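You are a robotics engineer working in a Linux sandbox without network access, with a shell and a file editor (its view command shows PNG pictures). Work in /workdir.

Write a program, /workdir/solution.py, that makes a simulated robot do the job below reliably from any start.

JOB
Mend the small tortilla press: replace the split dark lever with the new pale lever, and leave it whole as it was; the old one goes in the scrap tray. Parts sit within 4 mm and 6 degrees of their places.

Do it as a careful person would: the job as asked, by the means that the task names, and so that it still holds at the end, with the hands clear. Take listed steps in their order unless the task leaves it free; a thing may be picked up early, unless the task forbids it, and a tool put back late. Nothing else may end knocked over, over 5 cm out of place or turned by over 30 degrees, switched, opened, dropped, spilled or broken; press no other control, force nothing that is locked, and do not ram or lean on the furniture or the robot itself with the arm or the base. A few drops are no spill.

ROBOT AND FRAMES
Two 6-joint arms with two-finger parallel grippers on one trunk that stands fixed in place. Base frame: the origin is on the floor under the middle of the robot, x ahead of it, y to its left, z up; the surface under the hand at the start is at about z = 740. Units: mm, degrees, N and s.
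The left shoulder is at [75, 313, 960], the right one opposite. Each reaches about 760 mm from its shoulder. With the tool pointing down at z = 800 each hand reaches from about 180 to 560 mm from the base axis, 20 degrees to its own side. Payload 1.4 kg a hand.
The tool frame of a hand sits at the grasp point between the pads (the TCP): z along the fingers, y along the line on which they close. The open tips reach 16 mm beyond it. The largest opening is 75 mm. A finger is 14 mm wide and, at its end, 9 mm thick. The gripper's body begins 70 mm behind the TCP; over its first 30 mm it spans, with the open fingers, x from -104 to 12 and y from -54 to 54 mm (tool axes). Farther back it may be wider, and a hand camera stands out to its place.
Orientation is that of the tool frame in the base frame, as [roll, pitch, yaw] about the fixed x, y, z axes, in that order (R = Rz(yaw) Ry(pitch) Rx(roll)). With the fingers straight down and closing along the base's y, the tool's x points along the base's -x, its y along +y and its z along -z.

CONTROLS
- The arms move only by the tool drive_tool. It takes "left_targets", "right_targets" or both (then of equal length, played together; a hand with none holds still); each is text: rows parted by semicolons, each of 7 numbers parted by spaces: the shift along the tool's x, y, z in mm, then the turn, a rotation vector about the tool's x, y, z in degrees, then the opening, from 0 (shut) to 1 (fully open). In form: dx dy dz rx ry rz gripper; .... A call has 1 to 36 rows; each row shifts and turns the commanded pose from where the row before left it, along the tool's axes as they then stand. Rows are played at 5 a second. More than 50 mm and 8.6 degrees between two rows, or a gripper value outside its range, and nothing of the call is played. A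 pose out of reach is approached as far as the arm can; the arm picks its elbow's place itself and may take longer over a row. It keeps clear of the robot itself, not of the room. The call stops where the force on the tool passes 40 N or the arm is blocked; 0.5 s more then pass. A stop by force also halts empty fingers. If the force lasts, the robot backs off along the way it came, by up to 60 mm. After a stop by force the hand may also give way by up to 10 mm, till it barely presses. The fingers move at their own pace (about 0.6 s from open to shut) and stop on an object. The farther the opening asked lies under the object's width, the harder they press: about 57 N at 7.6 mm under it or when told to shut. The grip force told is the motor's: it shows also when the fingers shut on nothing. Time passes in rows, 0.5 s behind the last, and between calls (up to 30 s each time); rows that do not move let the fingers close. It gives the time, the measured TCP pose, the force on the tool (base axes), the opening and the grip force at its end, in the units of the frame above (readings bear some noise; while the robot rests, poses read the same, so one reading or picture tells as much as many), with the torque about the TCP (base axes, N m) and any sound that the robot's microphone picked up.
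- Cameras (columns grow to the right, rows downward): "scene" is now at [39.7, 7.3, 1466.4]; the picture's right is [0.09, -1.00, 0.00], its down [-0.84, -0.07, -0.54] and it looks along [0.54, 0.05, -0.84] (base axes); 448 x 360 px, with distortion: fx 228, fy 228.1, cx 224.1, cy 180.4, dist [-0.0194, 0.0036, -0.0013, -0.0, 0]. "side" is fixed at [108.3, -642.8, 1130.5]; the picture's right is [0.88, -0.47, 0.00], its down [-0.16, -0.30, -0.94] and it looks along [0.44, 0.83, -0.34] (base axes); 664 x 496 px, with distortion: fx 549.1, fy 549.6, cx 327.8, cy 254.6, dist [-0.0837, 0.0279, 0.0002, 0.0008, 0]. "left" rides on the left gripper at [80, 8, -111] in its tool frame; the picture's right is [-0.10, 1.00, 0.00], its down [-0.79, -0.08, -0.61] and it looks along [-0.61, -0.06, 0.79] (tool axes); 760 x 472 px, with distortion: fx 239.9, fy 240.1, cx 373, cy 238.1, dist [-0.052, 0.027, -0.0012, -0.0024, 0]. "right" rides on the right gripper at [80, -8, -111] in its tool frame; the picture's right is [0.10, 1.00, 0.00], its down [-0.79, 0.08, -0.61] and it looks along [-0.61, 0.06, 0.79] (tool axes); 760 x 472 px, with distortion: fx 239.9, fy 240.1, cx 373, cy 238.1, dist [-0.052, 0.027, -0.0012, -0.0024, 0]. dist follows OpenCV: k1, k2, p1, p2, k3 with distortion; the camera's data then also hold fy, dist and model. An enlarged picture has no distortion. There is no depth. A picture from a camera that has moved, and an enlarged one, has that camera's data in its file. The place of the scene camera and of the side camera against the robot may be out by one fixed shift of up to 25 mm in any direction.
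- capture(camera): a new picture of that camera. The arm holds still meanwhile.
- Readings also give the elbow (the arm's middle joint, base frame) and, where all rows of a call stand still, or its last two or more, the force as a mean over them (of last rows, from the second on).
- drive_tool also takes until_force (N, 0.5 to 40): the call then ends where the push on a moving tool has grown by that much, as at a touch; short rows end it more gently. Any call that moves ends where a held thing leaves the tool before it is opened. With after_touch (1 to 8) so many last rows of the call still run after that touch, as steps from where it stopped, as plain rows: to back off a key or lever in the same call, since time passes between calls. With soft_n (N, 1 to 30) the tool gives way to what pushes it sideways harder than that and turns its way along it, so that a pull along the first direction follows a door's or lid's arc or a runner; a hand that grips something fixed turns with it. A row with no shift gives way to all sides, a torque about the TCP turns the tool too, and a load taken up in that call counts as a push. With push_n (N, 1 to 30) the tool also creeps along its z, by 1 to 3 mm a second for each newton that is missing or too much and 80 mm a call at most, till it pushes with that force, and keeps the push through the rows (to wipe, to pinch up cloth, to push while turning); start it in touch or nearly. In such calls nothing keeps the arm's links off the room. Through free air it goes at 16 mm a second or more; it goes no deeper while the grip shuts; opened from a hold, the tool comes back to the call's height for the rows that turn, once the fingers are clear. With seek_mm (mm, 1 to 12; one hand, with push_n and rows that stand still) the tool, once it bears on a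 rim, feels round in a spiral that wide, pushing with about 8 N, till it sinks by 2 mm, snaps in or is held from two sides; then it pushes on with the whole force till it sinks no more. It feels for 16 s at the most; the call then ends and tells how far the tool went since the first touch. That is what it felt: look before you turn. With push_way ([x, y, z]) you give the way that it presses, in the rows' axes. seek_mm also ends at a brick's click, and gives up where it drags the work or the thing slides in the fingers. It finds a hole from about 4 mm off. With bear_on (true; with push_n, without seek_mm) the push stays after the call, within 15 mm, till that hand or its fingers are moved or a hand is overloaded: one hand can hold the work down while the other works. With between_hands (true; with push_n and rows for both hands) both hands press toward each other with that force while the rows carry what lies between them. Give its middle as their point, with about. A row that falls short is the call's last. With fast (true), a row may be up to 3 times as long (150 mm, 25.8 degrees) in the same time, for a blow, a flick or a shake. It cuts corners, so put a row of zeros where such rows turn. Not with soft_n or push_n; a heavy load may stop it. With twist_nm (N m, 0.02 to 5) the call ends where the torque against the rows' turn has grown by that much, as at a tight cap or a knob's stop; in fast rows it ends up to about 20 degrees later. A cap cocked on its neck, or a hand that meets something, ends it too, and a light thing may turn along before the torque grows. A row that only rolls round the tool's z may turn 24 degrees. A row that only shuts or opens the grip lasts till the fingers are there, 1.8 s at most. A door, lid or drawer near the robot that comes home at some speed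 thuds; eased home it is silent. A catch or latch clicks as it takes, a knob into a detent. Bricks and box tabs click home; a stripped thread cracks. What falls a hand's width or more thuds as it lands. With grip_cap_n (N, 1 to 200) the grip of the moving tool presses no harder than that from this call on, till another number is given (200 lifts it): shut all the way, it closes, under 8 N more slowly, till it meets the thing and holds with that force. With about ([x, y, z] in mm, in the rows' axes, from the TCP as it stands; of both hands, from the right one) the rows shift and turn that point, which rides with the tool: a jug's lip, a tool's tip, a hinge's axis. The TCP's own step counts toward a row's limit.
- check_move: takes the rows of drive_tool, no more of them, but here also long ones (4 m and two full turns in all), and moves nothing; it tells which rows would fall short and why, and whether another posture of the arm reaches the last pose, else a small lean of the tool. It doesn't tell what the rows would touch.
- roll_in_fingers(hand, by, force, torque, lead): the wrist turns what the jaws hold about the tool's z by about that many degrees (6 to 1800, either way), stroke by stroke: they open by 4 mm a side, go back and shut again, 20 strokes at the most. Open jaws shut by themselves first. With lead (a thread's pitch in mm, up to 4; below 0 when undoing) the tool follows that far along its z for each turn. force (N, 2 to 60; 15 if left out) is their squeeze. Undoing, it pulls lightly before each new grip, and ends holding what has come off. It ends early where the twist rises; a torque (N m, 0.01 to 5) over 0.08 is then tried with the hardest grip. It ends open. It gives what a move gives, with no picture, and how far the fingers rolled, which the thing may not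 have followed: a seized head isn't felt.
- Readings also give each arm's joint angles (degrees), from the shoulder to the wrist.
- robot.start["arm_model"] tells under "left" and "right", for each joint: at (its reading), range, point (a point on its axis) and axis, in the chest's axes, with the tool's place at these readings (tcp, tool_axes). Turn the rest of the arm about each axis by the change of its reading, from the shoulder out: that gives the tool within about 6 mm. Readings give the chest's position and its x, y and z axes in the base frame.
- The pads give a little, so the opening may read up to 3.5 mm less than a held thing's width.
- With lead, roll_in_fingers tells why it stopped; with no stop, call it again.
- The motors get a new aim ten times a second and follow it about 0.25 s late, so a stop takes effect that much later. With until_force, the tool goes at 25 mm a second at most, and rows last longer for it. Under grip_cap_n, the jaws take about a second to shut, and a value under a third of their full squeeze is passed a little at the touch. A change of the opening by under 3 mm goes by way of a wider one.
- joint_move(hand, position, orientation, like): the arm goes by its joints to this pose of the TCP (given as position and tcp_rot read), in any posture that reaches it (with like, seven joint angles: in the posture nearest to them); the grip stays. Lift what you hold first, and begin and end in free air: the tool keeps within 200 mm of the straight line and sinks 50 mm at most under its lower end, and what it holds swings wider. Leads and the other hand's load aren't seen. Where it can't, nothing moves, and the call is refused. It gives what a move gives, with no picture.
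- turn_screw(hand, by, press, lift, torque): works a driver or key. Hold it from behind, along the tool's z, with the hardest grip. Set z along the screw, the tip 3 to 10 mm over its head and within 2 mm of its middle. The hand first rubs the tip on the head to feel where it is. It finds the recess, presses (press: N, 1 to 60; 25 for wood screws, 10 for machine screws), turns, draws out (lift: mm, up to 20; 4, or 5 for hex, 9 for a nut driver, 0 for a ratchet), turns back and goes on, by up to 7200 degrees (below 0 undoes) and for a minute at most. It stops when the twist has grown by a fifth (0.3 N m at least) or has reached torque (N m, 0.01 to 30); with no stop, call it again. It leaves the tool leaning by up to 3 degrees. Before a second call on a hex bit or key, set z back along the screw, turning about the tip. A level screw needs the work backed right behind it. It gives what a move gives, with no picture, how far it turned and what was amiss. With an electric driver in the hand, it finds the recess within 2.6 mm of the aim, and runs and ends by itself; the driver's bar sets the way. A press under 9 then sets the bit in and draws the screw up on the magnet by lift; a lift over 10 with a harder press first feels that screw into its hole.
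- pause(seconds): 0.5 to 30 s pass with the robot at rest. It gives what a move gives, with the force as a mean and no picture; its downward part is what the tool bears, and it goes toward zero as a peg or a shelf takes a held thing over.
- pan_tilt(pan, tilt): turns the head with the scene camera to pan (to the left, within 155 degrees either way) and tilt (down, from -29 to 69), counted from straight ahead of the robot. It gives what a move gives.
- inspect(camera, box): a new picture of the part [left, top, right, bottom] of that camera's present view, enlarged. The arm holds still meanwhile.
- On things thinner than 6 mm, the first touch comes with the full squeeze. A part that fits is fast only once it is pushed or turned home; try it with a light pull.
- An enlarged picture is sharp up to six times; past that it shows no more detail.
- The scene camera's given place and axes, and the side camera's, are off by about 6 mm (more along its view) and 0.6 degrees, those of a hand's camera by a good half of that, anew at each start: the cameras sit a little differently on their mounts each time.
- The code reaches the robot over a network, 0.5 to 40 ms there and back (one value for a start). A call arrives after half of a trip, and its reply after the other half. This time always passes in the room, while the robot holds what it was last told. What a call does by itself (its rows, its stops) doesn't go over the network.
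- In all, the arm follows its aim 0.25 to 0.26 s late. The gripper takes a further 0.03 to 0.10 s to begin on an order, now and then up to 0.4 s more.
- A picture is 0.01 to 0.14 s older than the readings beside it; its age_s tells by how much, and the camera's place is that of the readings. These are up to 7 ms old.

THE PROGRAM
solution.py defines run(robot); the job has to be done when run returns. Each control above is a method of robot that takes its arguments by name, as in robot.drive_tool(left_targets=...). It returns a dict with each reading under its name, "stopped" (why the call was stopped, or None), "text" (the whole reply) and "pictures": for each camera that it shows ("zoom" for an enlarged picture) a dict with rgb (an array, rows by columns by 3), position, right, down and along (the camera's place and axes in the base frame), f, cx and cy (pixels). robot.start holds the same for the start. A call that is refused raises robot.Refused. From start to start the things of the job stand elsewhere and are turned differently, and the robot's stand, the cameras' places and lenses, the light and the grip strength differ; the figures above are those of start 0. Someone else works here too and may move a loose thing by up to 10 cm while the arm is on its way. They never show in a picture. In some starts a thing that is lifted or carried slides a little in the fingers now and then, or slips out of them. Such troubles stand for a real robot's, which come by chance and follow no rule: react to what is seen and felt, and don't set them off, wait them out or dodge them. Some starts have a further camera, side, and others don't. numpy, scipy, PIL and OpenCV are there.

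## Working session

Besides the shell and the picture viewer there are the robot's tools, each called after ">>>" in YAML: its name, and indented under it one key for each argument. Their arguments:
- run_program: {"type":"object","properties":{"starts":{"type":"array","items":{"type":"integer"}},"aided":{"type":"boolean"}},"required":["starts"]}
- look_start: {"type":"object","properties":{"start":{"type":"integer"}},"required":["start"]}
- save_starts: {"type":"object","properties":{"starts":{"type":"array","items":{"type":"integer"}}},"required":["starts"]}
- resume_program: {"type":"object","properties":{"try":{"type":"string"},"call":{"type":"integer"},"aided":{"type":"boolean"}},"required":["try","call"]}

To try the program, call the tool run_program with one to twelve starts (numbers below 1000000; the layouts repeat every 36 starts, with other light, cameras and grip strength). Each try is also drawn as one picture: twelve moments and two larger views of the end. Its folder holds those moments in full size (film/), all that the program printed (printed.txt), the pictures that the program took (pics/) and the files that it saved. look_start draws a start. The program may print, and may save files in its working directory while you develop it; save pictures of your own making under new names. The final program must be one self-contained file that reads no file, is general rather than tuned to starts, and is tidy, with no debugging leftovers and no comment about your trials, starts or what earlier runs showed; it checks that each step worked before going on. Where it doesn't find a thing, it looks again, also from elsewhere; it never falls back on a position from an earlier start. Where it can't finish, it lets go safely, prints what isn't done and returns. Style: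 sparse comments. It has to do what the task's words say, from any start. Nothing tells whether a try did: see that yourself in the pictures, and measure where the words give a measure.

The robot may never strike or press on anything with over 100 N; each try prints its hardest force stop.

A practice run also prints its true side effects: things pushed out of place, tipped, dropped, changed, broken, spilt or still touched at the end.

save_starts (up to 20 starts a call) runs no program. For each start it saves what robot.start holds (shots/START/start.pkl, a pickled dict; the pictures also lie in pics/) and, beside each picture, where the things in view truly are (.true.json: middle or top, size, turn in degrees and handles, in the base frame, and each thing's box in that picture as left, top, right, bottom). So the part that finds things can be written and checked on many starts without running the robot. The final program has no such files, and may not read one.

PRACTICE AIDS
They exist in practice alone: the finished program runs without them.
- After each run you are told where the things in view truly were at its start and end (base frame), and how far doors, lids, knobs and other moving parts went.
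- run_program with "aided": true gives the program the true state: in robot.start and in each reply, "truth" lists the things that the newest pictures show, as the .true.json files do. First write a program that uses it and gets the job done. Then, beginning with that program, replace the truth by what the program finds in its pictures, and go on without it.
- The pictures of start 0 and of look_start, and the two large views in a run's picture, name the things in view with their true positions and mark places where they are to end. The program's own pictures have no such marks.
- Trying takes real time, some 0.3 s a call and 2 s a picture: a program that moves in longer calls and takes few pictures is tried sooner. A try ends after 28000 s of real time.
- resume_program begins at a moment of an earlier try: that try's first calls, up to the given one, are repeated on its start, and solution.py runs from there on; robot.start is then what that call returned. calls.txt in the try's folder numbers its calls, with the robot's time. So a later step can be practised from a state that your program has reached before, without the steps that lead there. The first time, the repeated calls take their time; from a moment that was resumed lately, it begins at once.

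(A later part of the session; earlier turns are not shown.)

```bash
cd /workdir/dev && cat job.py dbg.py
```

```text
from plan import *


# ---------------------------------------------------------------- the job

KNOB_GRIPS = np.array([grip((0, -58 - 1.5 * i, 7 + 1.6 * i), 90, 45 - 5 * i) for i in range(4)])
KNOB = np.array([0.0, -45.5, 0.0])
CHEEK_HOLE = np.array([0.0, -24.0, 0.0])
DRAWN = 56.4
CLEAR = 54.3
LOOSE = 58.8
HOME = 2.5
LEVER_ENDS = np.array([[-16, 0, 14], [287, 0, 0]])
TRAY_CORNERS = np.array([[x, y, 35] for x in (-180, 180) for y in (-40, 40)])


def resting_pin(out):
    """The pin's pose on the press when it is left that far out and sags in its hole."""
    sag = np.interp(out, [0, 25, 45, 54, 60], [0, 1.5, 4, 6.2, 8])
    return about(X, sag, CHEEK_HOLE) @ frame(-Y * out - CHEEK_HOLE)


class Job:
    def __init__(self, robot):
        self.left, self.right = self.arms = Arm(robot, "left"), Arm(robot, "right")
        self.room = Room(robot)
        self.calibrated = set()

    # ---- getting about

    def travel(self, arm, goal):
        arm.swing(route(self.room, arm, goal))

    def rise(self, arm, up):
        arm.glide(vantage(self.room, arm, arm.pose, 0, up), step=7)

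    def let_go(self, arm):
        if arm.opening < arm.width:
            arm.fingers(min(arm.width + 10, OPEN))
        arm.fingers(AJAR)
        self.rise(arm, 40)

    def park(self, arm):
        side = 1 if arm is self.left else -1
        rest = grip((250, side * 480, 980), side * 43, 20)
        if arm.miss(rest) > 50:
            self.travel(arm, rest)

    def take_turn(self, arm):
        self.park(self.right if arm is self.left else self.left)

    # ---- seeing

    def survey(self):
        for arm in self.arms:
            self.park(arm)
        self.room.survey()

    def calibrate(self, arm):
        """Matches the arm's readings to the room by a look at the press."""
        room = self.room
        self.take_turn(arm)
        middle = apply(room.at["press"], [110, 0, 0])
        for swerve, back in ((0, 70), (-30, 90), (30, 50)):
            spot = grip(middle, heading(middle - BASE[arm.hand]) + swerve, 12)
            reachable = [b for b in range(back, 300, 15) if arm.leeway(frame(Z * 80 + b * inward(arm, spot)) @ spot) > 15]
            self.travel(arm, frame(Z * 80 + reachable[0] * inward(arm, spot)) @ spot)
            arm.relax()
            arm.learn_mount()
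            view = arm.look()
            fits = []
            for tilt in grid(0, 0, 0, (4, 4), (4, 4), 0)[[4, 1, 3, 5, 7]]:
                T = nudge(room.at["press"], PRESS.middle, tilt)
                for offsets, count in ((grid((60, 4), (60, 4), 0, 0, 0, (9, 3)), 5), (grid((8, 2), (8, 2), 0, 0, 0, 0), 2)):
                    T, share = locate(view, "press", T, offsets, [20, 20, 20, 5, 5, 5], {"old": T, "pin": T}, count)
                fits.append((T, share))
                if share > 0.72:
                    break
            T, share = max(fits, key=lambda fit: fit[1])
            if share > 0.62:
                arm.learn_pose(room.at["press"] @ inv(T) @ arm.pose)
                self.calibrated.add(arm)
                room.at["robot"] = frame(np.max([known.shift for known in self.calibrated], 0))
                return
        raise Trouble(f"the {arm.hand} hand doesn't see the press")

    def in_sight(self, arm):
        return {**self.room.things(), **({arm.load: arm.pose @ arm.hold} if arm.load else {})}

    def see_load(self, arm, view):
        if not 22 < arm.width < 32:
            raise Trouble(f"the {WORDS[arm.load]} has left the fingers")
        T, share = locate(view, arm.load, arm.pose @ arm.hold, grid((30, 2), 0, (4, 4), 0, (12, 3), 0),
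                          [15, 1, 3, 1, 8, 1], self.room.things(), centre=inv(arm.hold)[:3, 3])
        if share > 0.5:
            arm.hold = inv(arm.pose) @ T

    def see(self, arm, name, view=None):
        """Finds a thing again from the hand, also if it has been moved. Tells how far off it was."""
        room = self.room
        view = view or arm.look()
        if arm.load:
            self.see_load(arm, view)
        before = start = room.at[name]
        doubt = [12, 12, 8, 2, 2, 3] if name == "press" else [12, 12, 3, 0.7, 0.7, 3]
        for again in (False, True):
            if again:
                start = room.hunt(view, name, before)
                room.move(name, start)
            T, share = locate(view, name, start, grid((24, 2), (15, 3), 0, 0, 0, (3, 1.5)), doubt, self.in_sight(arm))
            if share > 0.56 and colour_match(view, name, T[None])[0] > 0.2:
                break
        else:
            raise Trouble(f"the {WORDS[name]} isn't where it was")
        if name == "press":
            flat = about(Z, heading(T[:, 0]), (*T[:2, 3], HEIGHT[name]))
            arm.learn_pose(flat @ inv(T) @ arm.pose)
            view.pose, T = arm.pose @ arm.mount, flat
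        room.move(name, T)
        marks = [ORIGIN, X * 100]
        return np.linalg.norm(apply(T, marks) - apply(before, marks), axis=1).max()

    def see_pin(self, view):
        room = self.room
        T, share = locate(view, "pin", room.at["pin"], grid(0, (63, 1.5), 0, 0, 0, 0), [0.7, 8, 0.3, 1, 0, 3],
                          room.things(), centre=apply(inv(room.on_press("pin")), CHEEK_HOLE))
        if share < 0.5 or view.odds_at("pin", apply(T, [KNOB]))[0] < 0.5:
            raise Trouble("the pin isn't to be seen in its hole")
        room.at["pin"] = T
        room.at["pin"] = room.at["press"] @ resting_pin(self.pin_out())

    def see_slot(self, arm, view):
        """Measures the press and the lever in its slot."""
        room = self.room
        moved = self.see(arm, "press", view)
        for name in filter(room.in_slot, ("old", "new")):
            T, share = locate(view, name, room.at[name], grid((14, 1), 0, 0, 0, 0, 0), [5, 1, 0.7, 0.5, 0.7, 1],
                              room.things(), 2)
            if share < 0.5:
                raise Trouble(f"the {WORDS[name]} isn't between the cheeks")
            room.at[name] = T
        return moved

    # ---- the pin

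    def pin_out(self):
        return apply(inv(self.room.on_press("pin")), CHEEK_HOLE)[1] - CHEEK_HOLE[1]

    def look_at_pin(self):
        arm, room = self.left, self.room
        self.take_turn(arm)
        arm.opening = AJAR
        for _ in range(3):
            above = vantage(room, arm, room.at["press"] @ grip((35, -30 - 0.6 * self.pin_out(), 0), 0, 0), 0, 62)
            if arm.miss(above) > 12:
                self.travel(arm, above)
                arm.relax()
            view = arm.look()
            if self.see_slot(arm, view) < 20:
                break
        self.see_pin(view)

    def grasp_knob(self):
        arm, room = self.left, self.room
        tools = room.at["press"] @ frame([[ORIGIN], [-Y * DRAWN]]) @ KNOB_GRIPS
        room_left = np.minimum(arm.leeway(tools), room.clearance(tools, arm.balls(), ("press", "pin", "old", "new")))
        hold = KNOB_GRIPS[np.minimum(room_left.min(0), 14).argmax()]
        self.travel(arm, frame(Z * 30) @ room.at["pin"] @ hold)
        arm.relax()
        if self.see(arm, "press") > 15:
            raise Trouble("the press was moved")
        arm.glide(room.at["pin"] @ hold, step=6)
        for _ in range(3):
            for _ in range(3):
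                arm.settle(room.at["pin"] @ hold)
                self.see(arm, "press")
                if arm.miss(room.at["pin"] @ hold) < 1.7:
                    break
            arm.fingers(0, grip_cap_n=22)
            if 20 < arm.width < 26:
                return hold
            hold = frame((0, -1.5, 1.5) if arm.width > 26 else (0, 2, -1.5)) @ hold
            arm.fingers(AJAR)
        raise Trouble("the fingers missed the pin's knob")

    def slide_pin(self, stops):
        """Takes the knob and moves it along the hole, stop by stop, watching that the press stays put."""
        arm, room = self.left, self.room
        lean = self.grasp_knob()[:3, :3]
        knob = apply(inv(arm.pose) @ room.at["pin"], KNOB) * [1, 0, 1]
        for out in stops:
            goal = room.at["press"] @ frame(KNOB - [0, out, 0.3], lean) @ frame(-knob)
            arm.glide(goal, step=2.5)
            arm.settle(goal, 0.7 if out == DRAWN else 1.5, 12 if out == DRAWN else 3)
            room.at["pin"] = room.at["press"] @ frame(Y * (apply(inv(room.at["press"]) @ arm.pose, knob) - KNOB)[1])
            if out != stops[-1] and (arm.miss(goal) > 5 or self.dragged(arm)):
                raise Trouble("the pin sticks")
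        room.at["pin"] = room.at["press"] @ resting_pin(self.pin_out())
        self.let_go(arm)
        self.look_at_pin()

    def dragged(self, arm):
        press = self.room.at["press"]
        T, share = locate(arm.look(), "press", press, grid((6, 2), (20, 2), 0, 0, 0, (4, 2)), [4, 8, 3, 1, 1, 3],
                          self.room.things())
        return share > 0.56 and norm(T[:3, 3] - press[:3, 3]) > 5

    def draw_pin(self):
        self.look_at_pin()
        if not CLEAR < self.pin_out() < LOOSE:
            self.slide_pin([out for out in (14, 34) if out > self.pin_out() + 5] + [DRAWN])

    def drive_pin(self):
        self.look_at_pin()
        out = self.pin_out()
        if self.lever_seated() and out > HOME:
            self.slide_pin([out] + [stop for stop in (46, 31, 19, 8) if stop < out - 3] + [-2])

    # ---- the levers

    def lever_seated(self):
        return self.room.in_slot("new") and abs(self.room.on_press("new")[0, 3]) < 1.3

    def see_lever(self, arm, name):
        return self.see_slot(arm, arm.look()) if self.room.in_slot(name) else self.see(arm, name)

    def grasp(self, arm, name, hold):
        room = self.room
        self.take_turn(arm)
        arm.opening = AJAR
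        self.travel(arm, viewpoint(room, arm, room.at[name] @ hold, apply(room.at[name], LEVER_ENDS)))
        arm.relax()
        if self.see_lever(arm, name) > 30:
            return False
        self.travel(arm, frame(Z * 32) @ room.at[name] @ hold)
        arm.relax()
        if self.see_lever(arm, name) > 15:
            return False
        arm.glide(room.at[name] @ hold, step=7)
        arm.settle(room.at[name] @ hold, 0.9 if room.in_slot(name) else 1.5)
        if arm.miss(room.at[name] @ hold) > 7:
            raise Trouble(f"the hand doesn't get to the {WORDS[name]}")
        arm.fingers(0, grip_cap_n=200)
        if not 23 < arm.width < 30:
            raise Trouble(f"the fingers missed the {WORDS[name]}")
        seen = inv(room.at.pop(name)) @ arm.pose
        arm.load = name
        arm.hold = inv(grip(seen[:3, 3] * [1, 0, 1], 180 * (hold[0, 0] > 0), np.degrees(np.arccos(-seen[2, 2]))))
        return True

    def release(self, arm):
        room, name = self.room, arm.load
        room.at[name], arm.load = arm.pose @ arm.hold, None
        if room.in_slot(name):
            room.at[name] = room.at["press"] @ frame(room.on_press(name)[:3, 3] * [1, 0.5, 0])
        self.let_go(arm)

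    def lay(self, arm, place):
        self.travel(arm, frame(Z * 40) @ place @ inv(arm.hold))
        self.see_load(arm, arm.look())
        goal = frame(Z * 1.5) @ place @ inv(arm.hold)
        arm.glide(frame(Z * 30) @ goal, goal, step=7)
        arm.settle(goal, 2.5, 3)
        name = arm.load
        self.release(arm)
        self.room.at[name] = place

    def scrap(self, arm, place):
        room = self.room
        within = inv(room.at["tray"]) @ place
        for _ in range(3):
            self.travel(arm, viewpoint(room, arm, room.at["tray"] @ within @ inv(arm.hold), apply(room.at["tray"], TRAY_CORNERS)))
            if self.see(arm, "tray") < 25:
                break
        self.lay(arm, room.at["tray"] @ within)

    def bring(self, arm, place, within):
        """Brings the held lever to a pose on the press, by sight. Gives what is left of the way."""
        room = self.room
        for _ in range(4):
            arm.settle(room.at["press"] @ place @ inv(arm.hold), 0.8 * min(within), 8)
            self.see(arm, "press")
            off = (inv(room.at["press"]) @ arm.pose @ arm.hold - place)[:3, 3]
            if (np.abs(off) < within).all():
                break
        return off

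    def seat(self, arm):
        """Slides the lever in between the cheeks: askew, one corner first, then across and straight."""
        room = self.room

        def tool(place):
            return room.at["press"] @ place @ inv(arm.hold)

        side = max((-1, 1), key=lambda s: arm.leeway(tool(slot_mouth(s))))
        for _ in range(3):
            self.travel(arm, vantage(room, arm, tool(slot_mouth(side)), 25, 50))
            arm.relax()
            if self.see(arm, "press") < 15:
                break
        arm.glide(tool(frame((6, 0, 25)) @ slot_mouth(side)), tool(slot_mouth(side)), step=5)
        for deeper in (0, -2.5, 2.5):
            self.bring(arm, slot_mouth(side), [2, 2, 3])
            corner_in = tool(at_slot(17 + deeper, -4 * side, 3, 16 * side))
            arm.glide(corner_in, step=3)
            arm.settle(corner_in, 1.2, 4)
            arm.glide(*(tool(at_slot(x + deeper, y * side, 3, yaw * side))
                        for x, y, yaw in ((17, 3.5, 16), (12, 3, 9), (4, 1.5, 5))), step=1.5)
            self.see(arm, "press")
            if apply(inv(room.at["press"]) @ arm.pose @ arm.hold, -16 * X)[0] < 12.5 + min(deeper, 0):
                break
            arm.glide(tool(slot_mouth(side)), step=4)
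        else:
            raise Trouble("the lever doesn't go between the cheeks")
        arm.glide(tool(at_slot(-5, 0, 2)), tool(frame(Z)), step=3)
        self.bring(arm, frame(Z), [0.8, 1.8, 2.5])
        self.release(arm)
        self.look_at_pin()

    def align(self):
        """Slides the lever along the slot till its hole is in line with the pin."""
        room = self.room
        shift = frame(-room.at["press"][:3, 0] * room.on_press("new")[0, 3])
        costs = np.array([grip_costs(room, arm, "new", room.at["new"][None])[0] for arm in self.arms])
        a, g = np.unravel_index(costs.argmin(), costs.shape)
        arm = self.arms[a]
        if self.grasp(arm, "new", GRIPS[g]):
            arm.relax()
            goal = shift @ arm.pose
            arm.glide(goal, step=2)
            arm.settle(goal, 0.6)
            self.release(arm)
        self.look_at_pin()

    def move_lever(self, name):
        arm, hold, place, final = plan_move(self.room, self.arms, name)
        if self.grasp(arm, name, hold):
            arm.glide(frame(Z * 40) @ arm.pose, step=5)
            self.see_load(arm, arm.look())
            if not final:
                self.lay(arm, place)
            elif name == "old":
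                self.scrap(arm, place)
            else:
                self.seat(arm)

    # ---- the whole

    def left_to_do(self):
        return [words for words, done in (("the dark lever isn't in the scrap tray", self.room.in_tray("old")),
                                          ("the pale lever isn't in its place", self.lever_seated()),
                                          ("the pin isn't home", self.pin_out() <= HOME)) if not done]

    def step(self):
        room = self.room
        if self.lever_seated() and room.in_tray("old"):
            self.drive_pin()
        elif not CLEAR < self.pin_out() < LOOSE and not self.lever_seated():
            self.draw_pin()
        elif room.in_slot("new") and not self.lever_seated():
            self.align()
        else:
            self.move_lever("new" if room.in_tray("old") else "old")

    def recover(self):
        """Empties the hands without dropping anything."""
        room = self.room
        for arm in self.arms:
            arm.relax()
            if arm.load and not 22 < arm.width < 32:
                arm.load = None
            if arm.load:
                self.rise(arm, 50)
                places, cramped = free_places(room, arm.load)
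                tools = places @ inv(arm.hold)
                gap = room.clearance(tools, gripper_balls(AJAR), ("table",))
                cost = (cramped + np.maximum(16 - gap, 0) + np.maximum(15 - arm.leeway(tools), 0)
                        + np.abs(np.nan_to_num(arm.joints_for(tools)) - arm.q).max(1) / 30)
                self.lay(arm, places[cost.argmin()])
            elif arm.pose[2, 3] < HEIGHT["press"] + 60:
                self.let_go(arm)

    def work(self):
        setbacks, unsure = 0, True
        for _ in range(40):
            try:
                if unsure:
                    self.recover()
                    self.survey()
                    for arm in (self.right, self.left):
                        if arm not in self.calibrated:
                            self.calibrate(arm)
                    if not self.left_to_do():
                        return
                self.step()
                unsure = not self.left_to_do()
            except Trouble as trouble:
                setbacks, unsure = setbacks + 1, True
                if setbacks > 3:
                    raise


def run(robot):
    Job(robot).work()
from job import *
import pickle, sys
np.set_printoptions(precision=1, suppress=True, linewidth=200)
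COL={'table':(0,200,230),'new':(200,255,255),'old':(40,40,40),'press':(30,70,140),'tray':(150,150,150),'pin':(0,0,255),'leaflet':(255,200,200)}
def six(T): return np.r_[T[:3,3],turn_of(T)]
def flat(x,y,z,a): return about(Z,a,(x,y,z))
def s6(T): return ' '.join('%.1f'%v for v in six(T))
class D: moves=[]; n=0; view=None; im=None; log=[]; depth=0; time=0; calls=0; job=None; truth={}
def log(*a):
    D.log.append('%5.0f %3d '%(D.time,D.calls)+'  '*D.depth+' '.join(str(x) for x in a))
def flush():
    if D.view is not None: cv2.imwrite('d%03d.jpg'%D.n,D.im,[1,88])
    pickle.dump(D.moves,open('moves.pkl','wb'))
    open('log.txt','w').write('\n'.join(D.log)+'\n')
_locate=locate
def locate(view,name,T,offsets,doubt,others,count=2,centre=None):
    R,q=_locate(view,name,T,offsets,doubt,others,count,centre)
    if view is not D.view:
        flush();D.view=view;D.n+=1;D.im=view.rgb[:,:,::-1].copy()
        D.im[view.hidden>0]=D.im[view.hidden>0]*0.8+np.array([40,0,0])
        cv2.putText(D.im,str(D.n),(4,22),0,0.8,(0,0,255),2)
        pickle.dump(dict(png=cv2.imencode('.png',view.rgb)[1],f=view.focus[0],fy=view.focus[1],cx=view.centre[0],cy=view.centre[1],dist=view.dist,pose=view.pose,hidden=np.packbits(view.hidden>0),name=name,T=T,truth=dict(D.truth),others=dict(others),at=dict(D.job.room.at),tc=[a.table_colour for a in D.job.arms]+[D.job.room.table_colour]),open('d%03d.pkl'%D.n,'wb'))
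    m=colour_match(view,name,R[None])[0]
    if count>1 or q+m>1.3 and view.pose[2,3]<1300:
        p=view.contour(name,R,others)[0]
        for u in view.project(p): cv2.circle(D.im,tuple(np.round(u*8).astype(int)),7,{'press':(0,255,0),'pin':(255,255,0),'tray':(0,255,255)}.get(name,(255,0,255)),-1,cv2.LINE_AA,3)
        log('#%d'%D.n,name,'q%.2f c%.2f'%(q,m),'d',s6(inv(T)@R))
    return R,q
def traced(cls,name,post=None):
    f=getattr(cls,name)
    def g(self,*a,**k):
        if not post: log(name,*[x.hand if isinstance(x,Arm) else x for x in a if isinstance(x,(Arm,str,list))])
        D.depth+=1
        try: r=f(self,*a,**k)
        except Exception as e:
            if not getattr(e,'told',0): log('!!',name,repr(e));print('t%d'%D.time,name,e);e.told=1
            raise
        finally: D.depth-=1
        if post: post(self,r,*a)
        return r
    setattr(cls,name,g)
for n in 'survey calibrate look_at_pin grasp_knob slide_pin let_go draw_pin drive_pin grasp lay scrap seat align move_lever release recover'.split():
    if hasattr(Job,n): traced(Job,n)
def true_fork():
    t=D.truth
    if 'small tortilla press' not in t: return ''
    P=flat(*t['small tortilla press']['centre'][:2],838,t['small tortilla press']['yaw'])@frame((-120,0,0));o='TRUE'
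    if 'red-knobbed pivot pin' in t: o+=' pin %s'%(apply(inv(P),t['red-knobbed pivot pin']['centre'])+[0,8.5,0])[1:]
    if 'new pale lever' in t and t['new pale lever']['centre'][2]>800: o+=' new %.1f'%(apply(inv(P),t['new pale lever']['centre'])[0]-135.5)
    return o
def _fork(j,r,arm,*a):
    m=j.room;log('fork out %.1f'%j.pin_out(),*[n+' %.1f'%m.on_press(n)[0,3] for n in ('old','new') if m.in_slot(n)],true_fork())
traced(Job,'see_pin',_fork)
traced(Job,'see_load',lambda j,r,arm,v:log('hold',inv(arm.hold)[:3,3],'pitch %.1f'%np.degrees(np.arccos(-arm.hold[2,2])),'w',arm.width,'on press',s6(inv(j.room.at['press'])@arm.pose@arm.hold)))
traced(Job,'bring',lambda j,r,*a:log('bring off',r))
traced(Arm,'settle',lambda a,r,T,*x:log('settle %.1f'%a.miss(T),(inv(T)@a.pose)[:3,3],'F',D.reply[a.hand+'_ft_force']))
traced(Arm,'fingers',lambda a,r,o:log('fingers',o,a.width,D.reply[a.hand+'_gripper_force']))
traced(Arm,'learn_mount',lambda a,r:log('mount',a.mount[:3,3]))
traced(Arm,'learn_pose',lambda a,r,T:log('bias',a.bias[3:],a.shift) if a not in D.job.calibrated else 0)
def _hunt(m,r,view,name,*a):
    log('hunt',name,apply(r,BODIES[name].middle),'%.1f'%heading(r[:,0]),[(t['centre'],t['yaw']) for k,t in D.truth.items() if k=={'press':'small tortilla press','old':'split dark lever','new':'new pale lever','tray':'scrap tray'}[name]])
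    for u in view.project(view.contour(name,r,{})[0]): cv2.circle(D.im,tuple(np.round(u*8).astype(int)),6,(255,0,0),-1,cv2.LINE_AA,3)
traced(Room,'hunt',_hunt)
_plan=plan_move
def plan_move(room,arms,name):
    r=_plan(room,arms,name);g=r[1]
    log('plan',r[0].hand,'x',g[0,3],'tw',180*(g[0,0]>0),'p',round(np.degrees(np.arccos(-g[2,2]))),'from',room.at[name][:3,3],round(heading(room.at[name][:,0])),'to',r[2][:3,3],round(heading(r[2][:,0])),r[3])
    return r
_send=Arm.send
def send(self,aims,hold=0,**o):
    q0=self.q.copy();a0=joints(self.hand,self.aim)
    try: _send(self,aims,hold,**o)
    finally: D.moves.append(dict(hand=self.hand,q0=q0,a0=a0,aims=np.array(aims),hold=hold,q1=self.q.copy(),goal=getattr(self,'goal',None),load=self.load,t=D.time,w=self.width,drag=self.drag.copy()));self.goal=None
Arm.send=send
_follow=Arm.follow
def follow(self,path,*a,**o): self.goal=np.array(path[-1]);_follow(self,path,*a,**o)
Arm.follow=follow
class Spy:
    def __init__(s,robot): s.r=robot
    def __getattr__(s,k):
        v=getattr(s.r,k)
        if not callable(v) or k=='Refused': return v
        def g(**a):
            r=v(**a);D.calls+=1;D.time=r.get('time',D.time)
            if 'left_position' in r: D.reply=r
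            for t in r.get('truth',()): D.truth[t['name']]=t
            if r.get('stopped'): log('STOPPED',r['stopped'],r['text'][:300].replace('\n',' / '))
            for key in r:
                if 'sound' in key or 'heard' in key or 'micro' in key: log('SOUND',key,r[key])
            return r
        return g
_init=Job.__init__
def _i(self,robot): D.job=self;_init(self,robot)
Job.__init__=_i
_run=run
def run(robot):
    try: _run(Spy(robot))
    except Exception as e:
        import traceback;t=traceback.extract_tb(e.__traceback__);print('FAILED',repr(e),[f.name+':%d'%f.lineno for f in t if f.name not in('g','run')][-4:])
    finally: flush()
```

```bash
cd /workdir/dev && cat vision.py; cat build.py t14.py t25.py t5.py truth.py sm.py lg.py vw.py rv.py
```

```text
from shapes import *


# ---------------------------------------------------------------- pictures

FINGER_OUTLINE = np.array([[-29.7, 0, -18], [-18.5, 0, 0], [-10.3, 0, 10], [-4.4, 0, 16], [8.2, 0, 16],
                           [5, 3.8, 15], [6, 4.9, 4], [7, 6, -8], [7, 10.3, -20], [7, 14.8, -30]])
FINGER_HULL = np.vstack([FINGER_OUTLINE, [[-60, 0, -50], [8, 22, -45], [8, 23, -68], [8, 0, -68]]])
PALM_HULL = np.array([[x, y, z] for x, z in ((-30, -50), (8, -70), (5, -110), (-15, -170)) for y in (-50, 50)])

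# Colours as log(red / green), log(green / blue) and log(green), each less the table's.
COLOURS = {"table": (0, -0.04, -0.25), "new": (-0.07, -0.41, 0.1), "old": (-0.02, -0.52, -0.65),
           "press": (0.15, -0.35, -0.6), "tray": (-0.23, -0.74, -0.4), "pin": (0.8, -0.58, -0.85),
           "leaflet": (-0.2, -0.7, 0.45)}
COLOUR_SPREAD = np.array([0.07, 0.1, 0.35], np.float32)


def camera_pose(picture):
    u, _, v = np.linalg.svd(np.column_stack([picture["right"], picture["down"], picture["along"]]))
    return frame(picture["position"], u @ v)


def colour_of(rgb, dark=3):
    red, green, blue = cv2.split(np.log(cv2.GaussianBlur(rgb.astype(np.float32), (0, 0), 0.8) + dark))
    return np.dstack([red - green, green - blue, green])


def table_colour(picture):
    colour = colour_of(picture["rgb"])
    yellow = colour[..., 1] - np.abs(colour[..., 0] - 0.28)
    return np.median(colour[yellow >= 0.75 * np.percentile(yellow, 98)], axis=0)


class Lens:
    def __init__(self, picture, pose):
        self.pose, self.dist = pose, picture.get("dist")
        self.focus = np.array([picture["f"], picture.get("fy", picture["f"])])
        self.centre = np.array([picture["cx"], picture["cy"]])
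        self.size = np.array(picture["rgb"].shape[1::-1])

    def project(self, points):
        local = apply(inv(self.pose), points)
        q = np.clip(local[..., :2] / np.maximum(local[..., 2:], 1), -4, 4)
        if self.dist is not None:
            k1, k2, p1, p2, _ = self.dist
            x, y = q[..., 0], q[..., 1]
            r2 = np.minimum(x * x + y * y, 4)
            k = 1 + k1 * r2 + k2 * r2 * r2
            q = np.stack([x * k + 2 * p1 * x * y + p2 * (r2 + 2 * x * x),
                          y * k + 2 * p2 * x * y + p1 * (r2 + 2 * y * y)], -1)
        return q * self.focus + self.centre

    def scale(self, point):
        return self.focus[0] / max(apply(inv(self.pose), point)[2], 30)

    def box(self, points, margin):
        """The part of the picture to enlarge so that it shows the points."""
        pixels = np.clip(self.project(points), 0, self.size)
        pad = margin * self.scale(np.mean(points, 0))
        lo, hi = pixels.min(0) - pad, pixels.max(0) + pad
        half = self.size / 2 * np.clip(((hi - lo) / self.size).max(), 1 / 6, 0.95)
        middle = np.clip((lo + hi) / 2, half, self.size - half)
        return [int(round(v)) for v in (*(middle - half), *(middle + half))]


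class View(Lens):
    def __init__(self, picture, pose, table):
        super().__init__(picture, pose)
        self.rgb = picture["rgb"]
        self.tones = colour_of(self.rgb, 12) * np.float32([1, 0.7, 0.35])
        colour = colour_of(self.rgb) - table
        odds = {name: (1 + (((colour - np.float32(c)) / COLOUR_SPREAD) ** 2).sum(2) / 6) ** -5
                for name, c in COLOURS.items()}
        total = sum(odds.values()) + 1e-4
        self.odds = {name: np.float32(o / total) for name, o in odds.items()}
        self.hidden = np.zeros(self.rgb.shape[:2], np.uint8)

    def sample(self, image, pixels):
        at = pixels.reshape(len(pixels), -1, 2).astype(np.float32)
        got = [cv2.remap(image, at[i:i + 30000], None, cv2.INTER_LINEAR, borderMode=cv2.BORDER_REPLICATE)
               for i in range(0, len(at), 30000)]
        return np.concatenate(got).reshape(pixels.shape[:-1] + image.shape[2:])

    def shows(self, pixels):
        return ((pixels > 3) & (pixels < self.size - 4)).all(-1) & (self.sample(self.hidden, pixels) == 0)

    def odds_at(self, name, points):
        pixels = self.project(points)
        return self.sample(self.odds[name], pixels) * self.shows(pixels)

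    def hide(self, points, margin=1):
        corners = cv2.convexHull(self.project(points).astype(np.int32))
        cv2.fillConvexPoly(self.hidden, corners, 255)
        cv2.polylines(self.hidden, [corners], True, 255, margin)

    def hide_behind(self, edge):
        """Hides what lies behind a ledge that runs along y."""
        ahead, _, up = edge - self.pose[:3, 3]
        if ahead > 0:
            rays = (np.dstack(np.meshgrid(*map(np.arange, self.size))) - self.centre) / self.focus
            normal = np.array([-up, 0, ahead]) @ self.pose[:3, :3]
            self.hidden[rays @ normal[:2] < -normal[2]] = 255

    def hide_gripper(self, tool, width):
        for hull in [(FINGER_HULL + Y * width / 2) * [1, side, 1] for side in (-1, 1)] + [PALM_HULL]:
            self.hide(apply(tool, hull), int(self.focus[0] * 0.025) + 1)

    def across(self, points, tangents, outward=None):
        pixels = self.project(points)
        normals = unit(self.project(points + 0.3 * tangents) - pixels)[:, ::-1] * [1, -1]
        if outward is not None:
            normals *= np.sign(((self.project(points + 0.3 * outward) - pixels) * normals).sum(1, keepdims=True))
        return pixels, normals

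    def edge_near(self, pixels, normals, reach, name=None):
        """Offset along each normal to the clearest edge close by, and that edge's contrast."""
        k = np.arange(-reach - 1, reach + 2)
        line = pixels[:, None] + k[None, :, None] * normals[:, None]
        side = (normals[:, ::-1] * [1, -1])[:, None]
        profile = sum(self.sample(self.tones, line + s * side) for s in (-1.5, 0, 1.5)) / 3
        slope, k = np.linalg.norm(profile[:, 2:] - profile[:, :-2], axis=2), k[1:-1]
        peak = (slope[:, 1:-1] >= slope[:, 2:]) & (slope[:, 1:-1] >= slope[:, :-2])
        merit = slope[:, 1:-1] * peak * np.exp(-0.8 * (k[1:-1] / reach) ** 2)
        if name:
            inner, outer = (self.sample(self.odds[name], line[:, 2:-2] + s * normals[:, None]) for s in (-3, 3))
            merit *= (0.15 + inner) * (1.3 - outer)
        rows, best = np.arange(len(pixels)), merit.argmax(1) + 1
        before, top, after = (slope[rows, best + i] for i in (-1, 0, 1))
        fine = np.clip(0.5 * (before - after) / (before - 2 * top + after - 1e-9), -1, 1)
        return k[best] + fine, top * (merit.max(1) > 0)

    def contour(self, name, T, others):
        eye = self.pose[:3, 3]
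        p, t, n = BODIES[name].outline(apply(inv(T), eye))
        p, t, n = apply(T, p), t @ T[:3, :3].T, n @ T[:3, :3].T
        keep = self.shows(self.project(p)) if len(p) else np.zeros(0, bool)
        for other, at in others.items():
            if other != name:
                keep &= ~BODIES[other].hides(apply(inv(at), eye), apply(inv(at), p + 0.5 * n))
        return p[keep], t[keep], n[keep]


def nudge(T, centre, x):
    return T @ frame(centre + x[..., :3], turn(x[..., 3:])) @ frame(-centre)


def solve_step(J, offsets, contrast, reach, prior, so_far):
    step = np.zeros(J.shape[1])
    for _ in range(5):
        weight = np.clip(contrast / 0.08, 0, 1) / (1 + ((offsets - J @ step) / (0.3 * reach)) ** 2) ** 2
        step = np.linalg.solve(J.T @ (J * weight[:, None]) + np.diag(prior + 0.02 * reach),
                               J.T @ (weight * offsets) - prior * so_far)
    return step


def fair_weights(view, T, points, tangents):
    """Lets a long body's cross edges count nearly as much as its sides, as far as they are large in the picture."""
    size = np.minimum(np.linalg.norm(view.project(points + tangents) - view.project(points), axis=1), 1.5)
    size /= np.percentile(size, 90) + 1e-9
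    lengthwise = np.abs(tangents @ T[:3, 0]) > 0.9
    weights = size * np.where(lengthwise, 0.6 / max(size @ lengthwise, 8), 0.4 / max(size @ ~lengthwise, 12))
    return weights / weights.sum()


def refine(view, name, T, doubt, others, reaches=(6, 4, 2.5, 1.5, 1, 1), centre=None):
    """Fits a thing's contours to the picture's edges. doubt: mm and degrees along its own axes.

    Gives the pose and the share of its contour that lies on edges."""
    centre = BODIES[name].middle if centre is None else centre
    x, share = np.zeros(6), 0.0
    for reach in reaches:
        now = nudge(T, centre, x)
        p, t, n = view.contour(name, now, others)
        if len(p) < 12:
            return T, 0.0
        scale = view.scale(p.mean(0))
        reach = int(np.clip(round(reach * scale), 3, 40))
        pixels, normals = view.across(p, t, n)
        offsets, contrast = view.edge_near(pixels, normals, reach, name)
        moved = view.project(spread(nudge(T, centre, x + 0.01 * np.eye(6)), apply(inv(now), p)))
        J = ((moved - pixels) * normals).sum(2).T / 0.01
        step = solve_step(J, offsets, contrast, reach, (12 + scale ** 2) / np.maximum(doubt, 1e-3) ** 2, x)
        x += step
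        on_edge = np.clip(contrast / 0.05, 0, 1) * np.exp(-((offsets - J @ step) / (1 + 0.3 * scale)) ** 2)
        share = on_edge @ fair_weights(view, now, p, t)
    return nudge(T, centre, x), float(share)


def best_apart(score, points, apart, count):
    found = []
    for _ in range(count):
        found.append(score.argmax())
        score = np.where(np.linalg.norm(points - points[found[-1]], axis=2).mean(1) < apart, -9, score)
    return found


def stray(name, T, poses):
    """A small cost for lying away from T, which decides where the picture doesn't."""
    corners = BODIES[name].corners
    return np.linalg.norm(spread(poses, corners) - apply(T, corners), axis=2).mean(1) / 500


def sweep(view, name, T, poses, others, count):
    """The few among poses near T whose contours best follow the picture's edges and colours."""
    p, t, n = view.contour(name, T, others)
    if len(p) < 12:
        return [T]
    p, t, n = (a[::1 + len(p) // 160] for a in (p, t, n))
    _, normals = view.across(p, t, n)
    blur = max(1.0, 1.2 * view.scale(p.mean(0)))
    soft = cv2.GaussianBlur(np.dstack([view.tones, view.odds[name]]), (0, 0), blur)
    moved = spread(poses, apply(inv(T), p))
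    pixels = view.project(moved)
    step = view.sample(soft, pixels - 1.5 * blur * normals) - view.sample(soft, pixels + 1.5 * blur * normals)
    fit = np.minimum(np.linalg.norm(step[..., :3], axis=2) / 0.15, 1) + 1.5 * step[..., 3]
    score = np.where(view.shows(pixels), fit, 0.6) @ fair_weights(view, T, p, t) - 2 * stray(name, T, poses)
    return poses[best_apart(score, moved, 6, count)]


def grid(*spans):
    """All offsets with x, y, z, roll, pitch, yaw each within (limit, step), or 0."""
    axes = [np.arange(-(s[0] // s[1]), s[0] // s[1] + 1) * s[1] if s else [0.0] for s in spans]
    return np.stack(np.meshgrid(*axes), -1).reshape(-1, 6).astype(float)


def colour_match(view, name, poses, least=0.4):
    """How well the thing, at each pose, covers its colour and stands out. At least that share must be in view."""
    means = []
    for points in (BODIES[name].inside, *BODIES[name].around):
        pixels = view.project(spread(poses, points))
        seen = view.shows(pixels)
        means.append((view.sample(view.odds[name], pixels) * seen).sum(1) / np.maximum(seen.sum(1), least * len(points)))
    return means[0] - 0.4 * np.mean(means[1:], 0) - 0.3 * np.max(means[1:], 0)


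def locate(view, name, T, offsets, doubt, others, count=2, centre=None):
    centre = BODIES[name].middle if centre is None else centre
    starts = sweep(view, name, T, nudge(T, centre, offsets), others, count)
    poses, shares = map(np.array, zip(*(refine(view, name, start, doubt, others, centre=centre) for start in [T, *starts])))
    best = np.argmax(shares + colour_match(view, name, poses) - stray(name, T, poses))
    return poses[best], shares[best]


def search(view, name, spots, count):
    """Likely poses of a thing that lies level with its middle on one of the spots."""
    body = BODIES[name]
    likely = view.odds_at(name, spots[:, None] + np.array([ORIGIN, X, -X, Y, -Y]) * np.ptp(body.corners[:, 1]) / 4).mean(1)
    spots = spots[np.argsort(-likely)[:int(np.clip((likely > 0.33).sum(), 1, 900))]]
    poses = (about(Z, np.arange(0, 360, 6.0), spots[:, None]) @ frame(-body.middle)).reshape(-1, 4, 4)
    score = np.concatenate([colour_match(view, name, part, 0.7) for part in np.array_split(poses, 10)])
    return poses[best_apart(score, spread(poses, body.corners), 25, count)]


def mount_error(view, width):
    """How far a hand camera sits from its nominal mount, from the outline of the fingers it sees."""
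    corners = [(FINGER_OUTLINE + Y * width / 2) * [1, side, 1] for side in (-1, 1)]
    p = np.vstack([c[:-1] + u * np.diff(c, axis=0) for c in corners for u in (0.15, 0.4, 0.6, 0.85)])
    t = np.vstack([unit(np.diff(c, axis=0)) for c in corners for _ in range(4)])
    scale, fits = view.scale(ORIGIN), []
    for x in grid((8, 4), (6, 3), (5, 5), 0, 0, 0)[:, :3]:
        for reach in (4, 3, 2, 1.2, 0.8, 0.8):
            reach = max(3, round(reach * scale))
            pixels, normals = view.across(p - x, t)
            offsets, contrast = view.edge_near(pixels, normals, reach)
            J = ((view.project(p - x - 0.01 * np.eye(3)[:, None]) - pixels) * normals).sum(2).T / 0.01
            x = x + solve_step(J, offsets, contrast, reach, np.full(3, 0.02), x)
        fits.append((x, np.mean(np.clip(contrast / 0.05, 0, 1) * np.exp(-(offsets / (0.6 + 0.2 * scale)) ** 2))))
    return max(fits, key=lambda fit: fit[1])
import sys,re
out=[]
mods=[m[:-3] for m in sys.argv[1:]]
for f in sys.argv[1:]:
    s=open('/workdir/dev/'+f).read()
    s=''.join(l for l in s.splitlines(True) if not re.match(r'from (%s) import \*'%'|'.join(mods),l))
    out.append(s.strip('\n'))
open('/workdir/solution.py','w').write('\n\n\n'.join(out)+'\n')
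from job import *
from t5 import poses
from t10 import scenes
import time
np.set_printoptions(precision=0, suppress=True, linewidth=200)
class Fake:
    def __init__(s,p,st): s.p=p;s.start=st
    def pan_tilt(s,**k): pass
    def capture(s,camera): return {'pictures':{'scene':s.p}}
    def inspect(s,**k): return {'pictures':{'zoom':s.p}}
from truth import start
for i,p in scenes():
    t0=time.time();j=Job(Fake(p,start(i)));m=j.room;m.survey();P,N,Tr=poses(i)
    o=f'{i} {time.time()-t0:.1f}s'
    for n,T in (('press',P),('new',N),('tray',Tr)): o+=f' {n} {(apply(m.at[n],BODIES[n].middle)-apply(T,BODIES[n].middle))[:2]}'
    if 'leaflet' in m.at: o+=f" {m.in_slot('old')} leaf {m.at['leaflet'][:2,3]-Tr[:2,3]} {heading(m.at['leaflet'][:,0]):.0f}"
    m.at['pin']=P@frame(-Y*56)
    for name in ('old','new'):
        for k in range(3):
            t0=time.time()
            goals, extra = (m.at["press"][None], 2.0 * ~SHOWS_HOLE_END) if name=='new' else (m.at["tray"] @ about(Z, [0, 180], Z * 18) @ frame(-LEVER.middle), 0)
            try: a,g,pl,fin=plan_move(m,j.arms,name)
            except Trouble as e: o+=' X';break
            o+=f' |{name} {a.hand[0]} {g[0,3]:.0f}/{180*(g[0,0]>0)}/{np.degrees(np.arccos(-g[2,2])):.0f}'+('' if fin else f' {apply(pl,X*121)[:2]} {heading(pl[:,0]):.0f} {time.time()-t0:.0f}s')
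            m.at[name]=pl
            if fin: break
    print(o)
from job import *
from t5 import poses
from truth import start
np.set_printoptions(precision=0, suppress=True, linewidth=200)
class Fake:
    def __init__(s,st): s.start=st
    def pan_tilt(s,**k): pass
for i in range(36):
    j=Job(Fake(start(i)));m=j.room;P,N,Tr=poses(i)
    m.at.update(press=P,pin=P@resting_pin(56),tray=Tr,new=N,leaflet=about(Z,0,Tr[:3,3]+[200,270,0])@about(Y,25))
    o=f'{i:2d} P{P[:2,3]} {heading(P[:,0]):4.0f} N{N[:2,3]} {heading(N[:,0]):4.0f} T{Tr[:2,3]}'
    tools = P @ frame([[ORIGIN], [-Y * DRAWN]]) @ KNOB_GRIPS
    o+=f' knob {j.left.leeway(tools).min(0).max():.0f}/{j.right.leeway(tools).min(0).max():.0f}'
    old=np.array([grip_costs(m,a,'old',P[None]) for a in j.arms]);new=np.array([grip_costs(m,a,'new',N[None]) for a in j.arms])
    g=destination(m,j.arms,'new')[1];t=destination(m,j.arms,'old')[1]
    f=lambda c:'/'.join('%.1f'%v for v in c.min((1,2)))
    print(o,'old',f(old),'tray',f(t),'new',f(new),'seat',f(g),'62:',f(g[:,:,SHOWS_HOLE_END]))
from kin import *
from shapes import *
from truth import *
np.set_printoptions(precision=1,suppress=True)
def flat(x,y,z,a): return about(Z,a,(x,y,z))
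def poses(i):
    T=truth(i);L=T['split dark lever'];n=T['new pale lever'];t=T['scrap tray']
    return flat(*L['centre'][:2],838,L['yaw'])@frame((-135.5,0,0)),flat(*n['centre'],n['yaw'])@frame((-135.5,0,0)),flat(*t['centre'][:2],740,t['yaw']+90)
import pickle, json, glob
def truth(i):
    T={}
    for f in glob.glob(f'/workdir/shots/{i}/pics/*.true.json'):
        for t in json.load(open(f))['things']:
            T[t['name']]=t
    return T
def start(i):
    return pickle.load(open(f'/workdir/shots/{i}/start.pkl','rb'))
import sys,glob,re
for d in sorted(glob.glob(f'/workdir/runs/{int(sys.argv[1]):03d}_*')):
    if len(sys.argv)>3 and d.split('start')[1] not in sys.argv[3:]: continue
    print('==',d.split('/')[-1])
    for l in open(d+'/log.txt'):
        if re.search(sys.argv[2],l): print(re.sub(r' +',' ',l.rstrip()).replace('-0.0 ','0 ').replace(' 0.0 ',' 0 ')[:190])
import sys,glob,re
d=glob.glob(f'/workdir/runs/{int(sys.argv[1]):03d}_start{sys.argv[2]}')[0]
for l in open(d+'/log.txt'):
    w=l.split()
    if w and w[0].isdigit() and float(sys.argv[3])<=int(w[0])<=float(sys.argv[4]) and (len(sys.argv)<6 or re.search(sys.argv[5],l)):
        print(re.sub(r' +',' ',l.rstrip().split('TRUE')[0]).replace('-0.0','0').replace(' 0.0',' 0')[:150])
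import sys,glob,cv2
from mont import mont
ims=[]
for a in sys.argv[3:]:
    r,s,n=a.split(':')
    for k in n.split(','): ims.append(cv2.imread(glob.glob(f'/workdir/runs/{int(r):03d}_start{s}')[0]+f'/d{int(k):03d}.jpg'))
mont(ims,int(sys.argv[1]),'/tmp/m.png',float(sys.argv[2]))
from job import *
import pickle
from mont import mont
from t5 import poses
np.set_printoptions(precision=1, suppress=True, linewidth=200)
def load(run,n,start='*'):
    import glob
    d=pickle.load(open(glob.glob(f'/workdir/runs/{run:03d}_start{start}')[0]+f'/d{n:03d}.pkl','rb'))
    p=dict(rgb=cv2.imdecode(d['png'],1),f=d['f'],fy=d['fy'],cx=d['cx'],cy=d['cy'],dist=d['dist'])
    tc=d['tc'][2] if d['pose'][2,3]>1300 else table_colour(p)
    v=View(p,d['pose'],tc);v.hidden=np.unpackbits(d['hidden'])[:v.hidden.size].reshape(v.hidden.shape)*np.uint8(255)
    return v,d
def draw(v,items,k=1,box=None):
    im=cv2.resize(v.rgb[:,:,::-1],None,fx=k,fy=k,interpolation=cv2.INTER_CUBIC)
    for name,T,c,*o in items:
        for u in v.project(v.contour(name,T,o[0] if o else {})[0]): cv2.circle(im,tuple(np.round(((u+.5)*k-.5)*8).astype(int)),8,c,-1,cv2.LINE_AA,3)
    return im if box is None else im[box[1]*k:box[3]*k,box[0]*k:box[2]*k]
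def s6(T): return np.r_[T[:3,3],turn_of(T)]
```

View /workdir/start0/pics/000_scene.png

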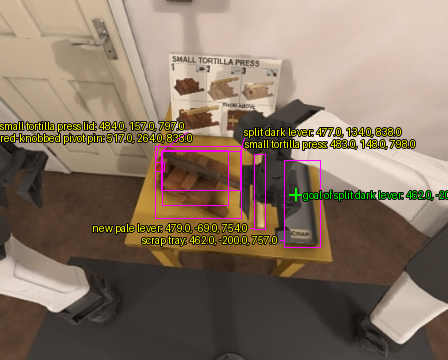

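```bash
cd /workdir/dev && python3 t25.py
```

```text
 0 P[523. 261.] -110 N[614. -64.] -178 T[ 462. -200.] knob 48/-99 old 0.9/1.8 tray 6.3/1.1 new 0.3/0.1 seat 1.8/3.8 62: 1.8/inf
 1 P[474. 224.]  -54 N[412. -82.]   -2 T[ 512. -200.] knob 54/29 old 1.0/inf tray inf/1.1 new 1.4/0.1 seat 1.8/inf 62: 1.8/inf
 2 P[405. 194.] -125 N[ 194. -143.]   -4 T[ 362. -250.] knob 27/-99 old 0.9/0.9 tray inf/1.1 new 2.0/2.0 seat 1.8/1.8 62: 1.8/1.8
 3 P[504. 294.] -111 N[322. -55.]    3 T[ 462. -150.] knob 45/-99 old 0.9/1.8 tray 2.5/1.1 new 1.2/1.2 seat 1.8/3.8 62: 1.8/inf
 4 P[457. 248.]  -93 N[ 209. -108.]    6 T[ 362. -250.] knob 31/-99 old 0.9/1.0 tray inf/1.1 new 0.1/0.1 seat 1.8/3.0 62: 1.8/inf
 5 P[472. 143.]  -64 N[ 427. -171.]   -4 T[ 562. -300.] knob 53/43 old 1.1/inf tray inf/1.1 new inf/0.1 seat 1.8/inf 62: 1.8/inf
 6 P[492. 296.]  -93 N[399. -10.]   -2 T[ 512. -150.] knob 37/-99 old 0.9/inf tray 4.0/1.1 new 0.6/0.6 seat 1.8/inf 62: 1.8/inf
 7 P[426. 121.] -104 N[ 311. -211.]    4 T[ 412. -300.] knob 34/23 old 0.9/0.9 tray inf/1.1 new inf/2.3 seat 1.8/1.8 62: 1.8/1.8
 8 P[426. 277.]  -40 N[640. -52.]  174 T[ 527. -172.] knob 40/26 old 0.9/inf tray 4.3/1.1 new 0.3/0.1 seat 1.8/inf 62: 1.8/inf
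 9 P[475. 175.]  -80 N[ 401. -148.]    4 T[ 512. -250.] knob 46/26 old 0.9/2.8 tray inf/1.1 new 4.4/0.1 seat 1.8/4.8 62: 1.8/inf
10 P[499. 273.]  -59 N[365. -54.]   -6 T[ 512. -200.] knob 53/-99 old 1.0/inf tray inf/1.1 new 0.3/0.1 seat 1.8/inf 62: 1.8/inf
11 P[375. 104.]  -56 N[ 382. -239.]    2 T[ 462. -350.] knob 26/54 old 0.9/1.8 tray inf/1.1 new inf/0.1 seat 1.8/1.9 62: 1.8/1.9
12 P[368. 174.]  -89 N[ 552. -138.] -171 T[ 412. -300.] knob 24/29 old 0.9/0.9 tray inf/1.1 new 3.4/0.1 seat 1.8/1.8 62: 1.8/1.8
13 P[500. 170.]  -72 N[ 645. -199.]  172 T[ 512. -300.] knob 56/30 old 1.2/inf tray inf/1.1 new inf/0.1 seat 1.8/inf 62: 1.8/inf
14 P[419. 131.]  -83 N[ 289. -175.]   -3 T[ 412. -300.] knob 42/41 old 0.9/0.9 tray inf/1.1 new 2.3/0.2 seat 1.8/1.8 62: 1.8/1.8
15 P[555. 282.] -112 N[363. -63.]    5 T[ 512. -200.] knob 53/-99 old 0.9/2.8 tray inf/1.1 new 0.2/0.1 seat 1.8/4.8 62: 1.8/inf
16 P[422. 289.]  -93 N[656. -20.] -179 T[ 462. -150.] knob 23/-99 old 0.9/1.0 tray 2.5/1.1 new 0.3/0.1 seat 1.8/3.0 62: 1.8/inf
17 P[447. 261.]  -78 N[341. -57.]   -8 T[ 512. -200.] knob 32/-99 old 0.9/inf tray inf/1.1 new 0.1/0.1 seat 1.8/inf 62: 1.8/inf
18 P[456. 161.]  -50 N[ 412. -155.]    6 T[ 512. -250.] knob 37/45 old 1.0/inf tray inf/1.1 new 7.8/0.3 seat 1.8/inf 62: 1.8/inf
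19 P[425. 188.]  -84 N[217.  98.]  -75 T[ 362. -300.] knob 33/25 old 0.9/0.9 tray inf/1.1 new 0.1/0.1 seat 1.8/2.6 62: 1.8/2.6
20 P[472. 269.] -147 N[263. -38.]   -9 T[ 362. -200.] knob 45/-99 old 0.9/1.0 tray 3.5/1.1 new 0.1/0.1 seat 1.8/3.0 62: 1.8/inf
21 P[411. 179.]  -42 N[ 378. -103.]    0 T[ 462. -250.] knob 24/48 old 0.9/inf tray inf/1.1 new 1.1/0.1 seat 1.8/inf 62: 1.8/inf
22 P[586. 175.] -124 N[ 405. -166.]    2 T[ 512. -250.] knob 54/-99 old 3.8/1.0 tray inf/1.1 new inf/inf seat 3.8/3.0 62: 3.8/inf
23 P[512. 332.]  -84 N[298. -43.]    0 T[ 462. -150.] knob 42/-99 old 0.9/inf tray 2.5/1.1 new 0.3/0.3 seat 1.8/inf 62: 1.8/inf
24 P[581. 300.] -101 N[639. -88.]  170 T[ 512. -200.] knob 54/-99 old inf/inf tray inf/1.1 new 0.7/0.1 seat inf/inf 62: inf/inf
25 P[459. 305.]  -60 N[335. -25.]   -7 T[ 512. -150.] knob 40/-99 old 0.9/inf tray 4.0/1.1 new 0.3/0.3 seat 1.8/inf 62: 1.8/inf
26 P[482. 193.] -138 N[ 264. -105.]   -1 T[ 412. -200.] knob 51/-99 old 0.9/0.9 tray 4.4/1.1 new inf/inf seat 1.8/2.6 62: 1.8/2.6
27 P[504. 299.]  -83 N[299. -71.]   -1 T[ 462. -200.] knob 41/-99 old 0.9/inf tray 6.3/1.1 new 0.1/0.1 seat 1.8/inf 62: 1.8/inf
28 P[443. 179.]  -73 N[ 411. -170.]   -2 T[ 512. -300.] knob 44/35 old 0.9/3.7 tray inf/1.1 new inf/0.1 seat 1.8/5.7 62: 1.8/inf
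29 P[412. 313.]  -57 N[301. -29.]    9 T[ 462. -150.] knob 32/-99 old 0.9/inf tray 2.5/1.1 new 0.1/0.1 seat 1.8/inf 62: 1.8/inf
30 P[432. 297.]  -58 N[289. -18.]   -8 T[ 462. -150.] knob 37/-99 old 0.9/inf tray 2.5/1.1 new 0.1/0.1 seat 1.8/inf 62: 1.8/inf
31 P[475. 242.]  -74 N[305. -91.]    5 T[ 462. -250.] knob 41/-99 old 0.9/inf tray inf/1.1 new 0.1/0.1 seat 1.8/inf 62: 1.8/inf
32 P[519. 222.]  -97 N[ 305. -138.]    6 T[ 462. -250.] knob 45/-99 old 0.9/1.9 tray inf/1.1 new 0.6/0.1 seat 1.8/3.9 62: 1.8/inf
33 P[348. 198.]  -62 N[ 329. -118.]   -2 T[ 412. -250.] knob 37/45 old 0.9/1.2 tray inf/1.1 new 0.7/0.1 seat 1.8/3.2 62: 1.8/3.2
34 P[424. 153.]  -87 N[ 256. -198.]    0 T[ 412. -300.] knob 36/32 old 0.9/0.9 tray inf/1.1 new 3.8/1.0 seat 1.8/1.8 62: 1.8/1.8
35 P[342. 181.]  -83 N[ 216. -120.]   -5 T[ 362. -250.] knob 24/34 old 0.9/0.9 tray inf/1.1 new 0.1/0.1 seat 1.8/1.8 62: 1.8/1.8
```

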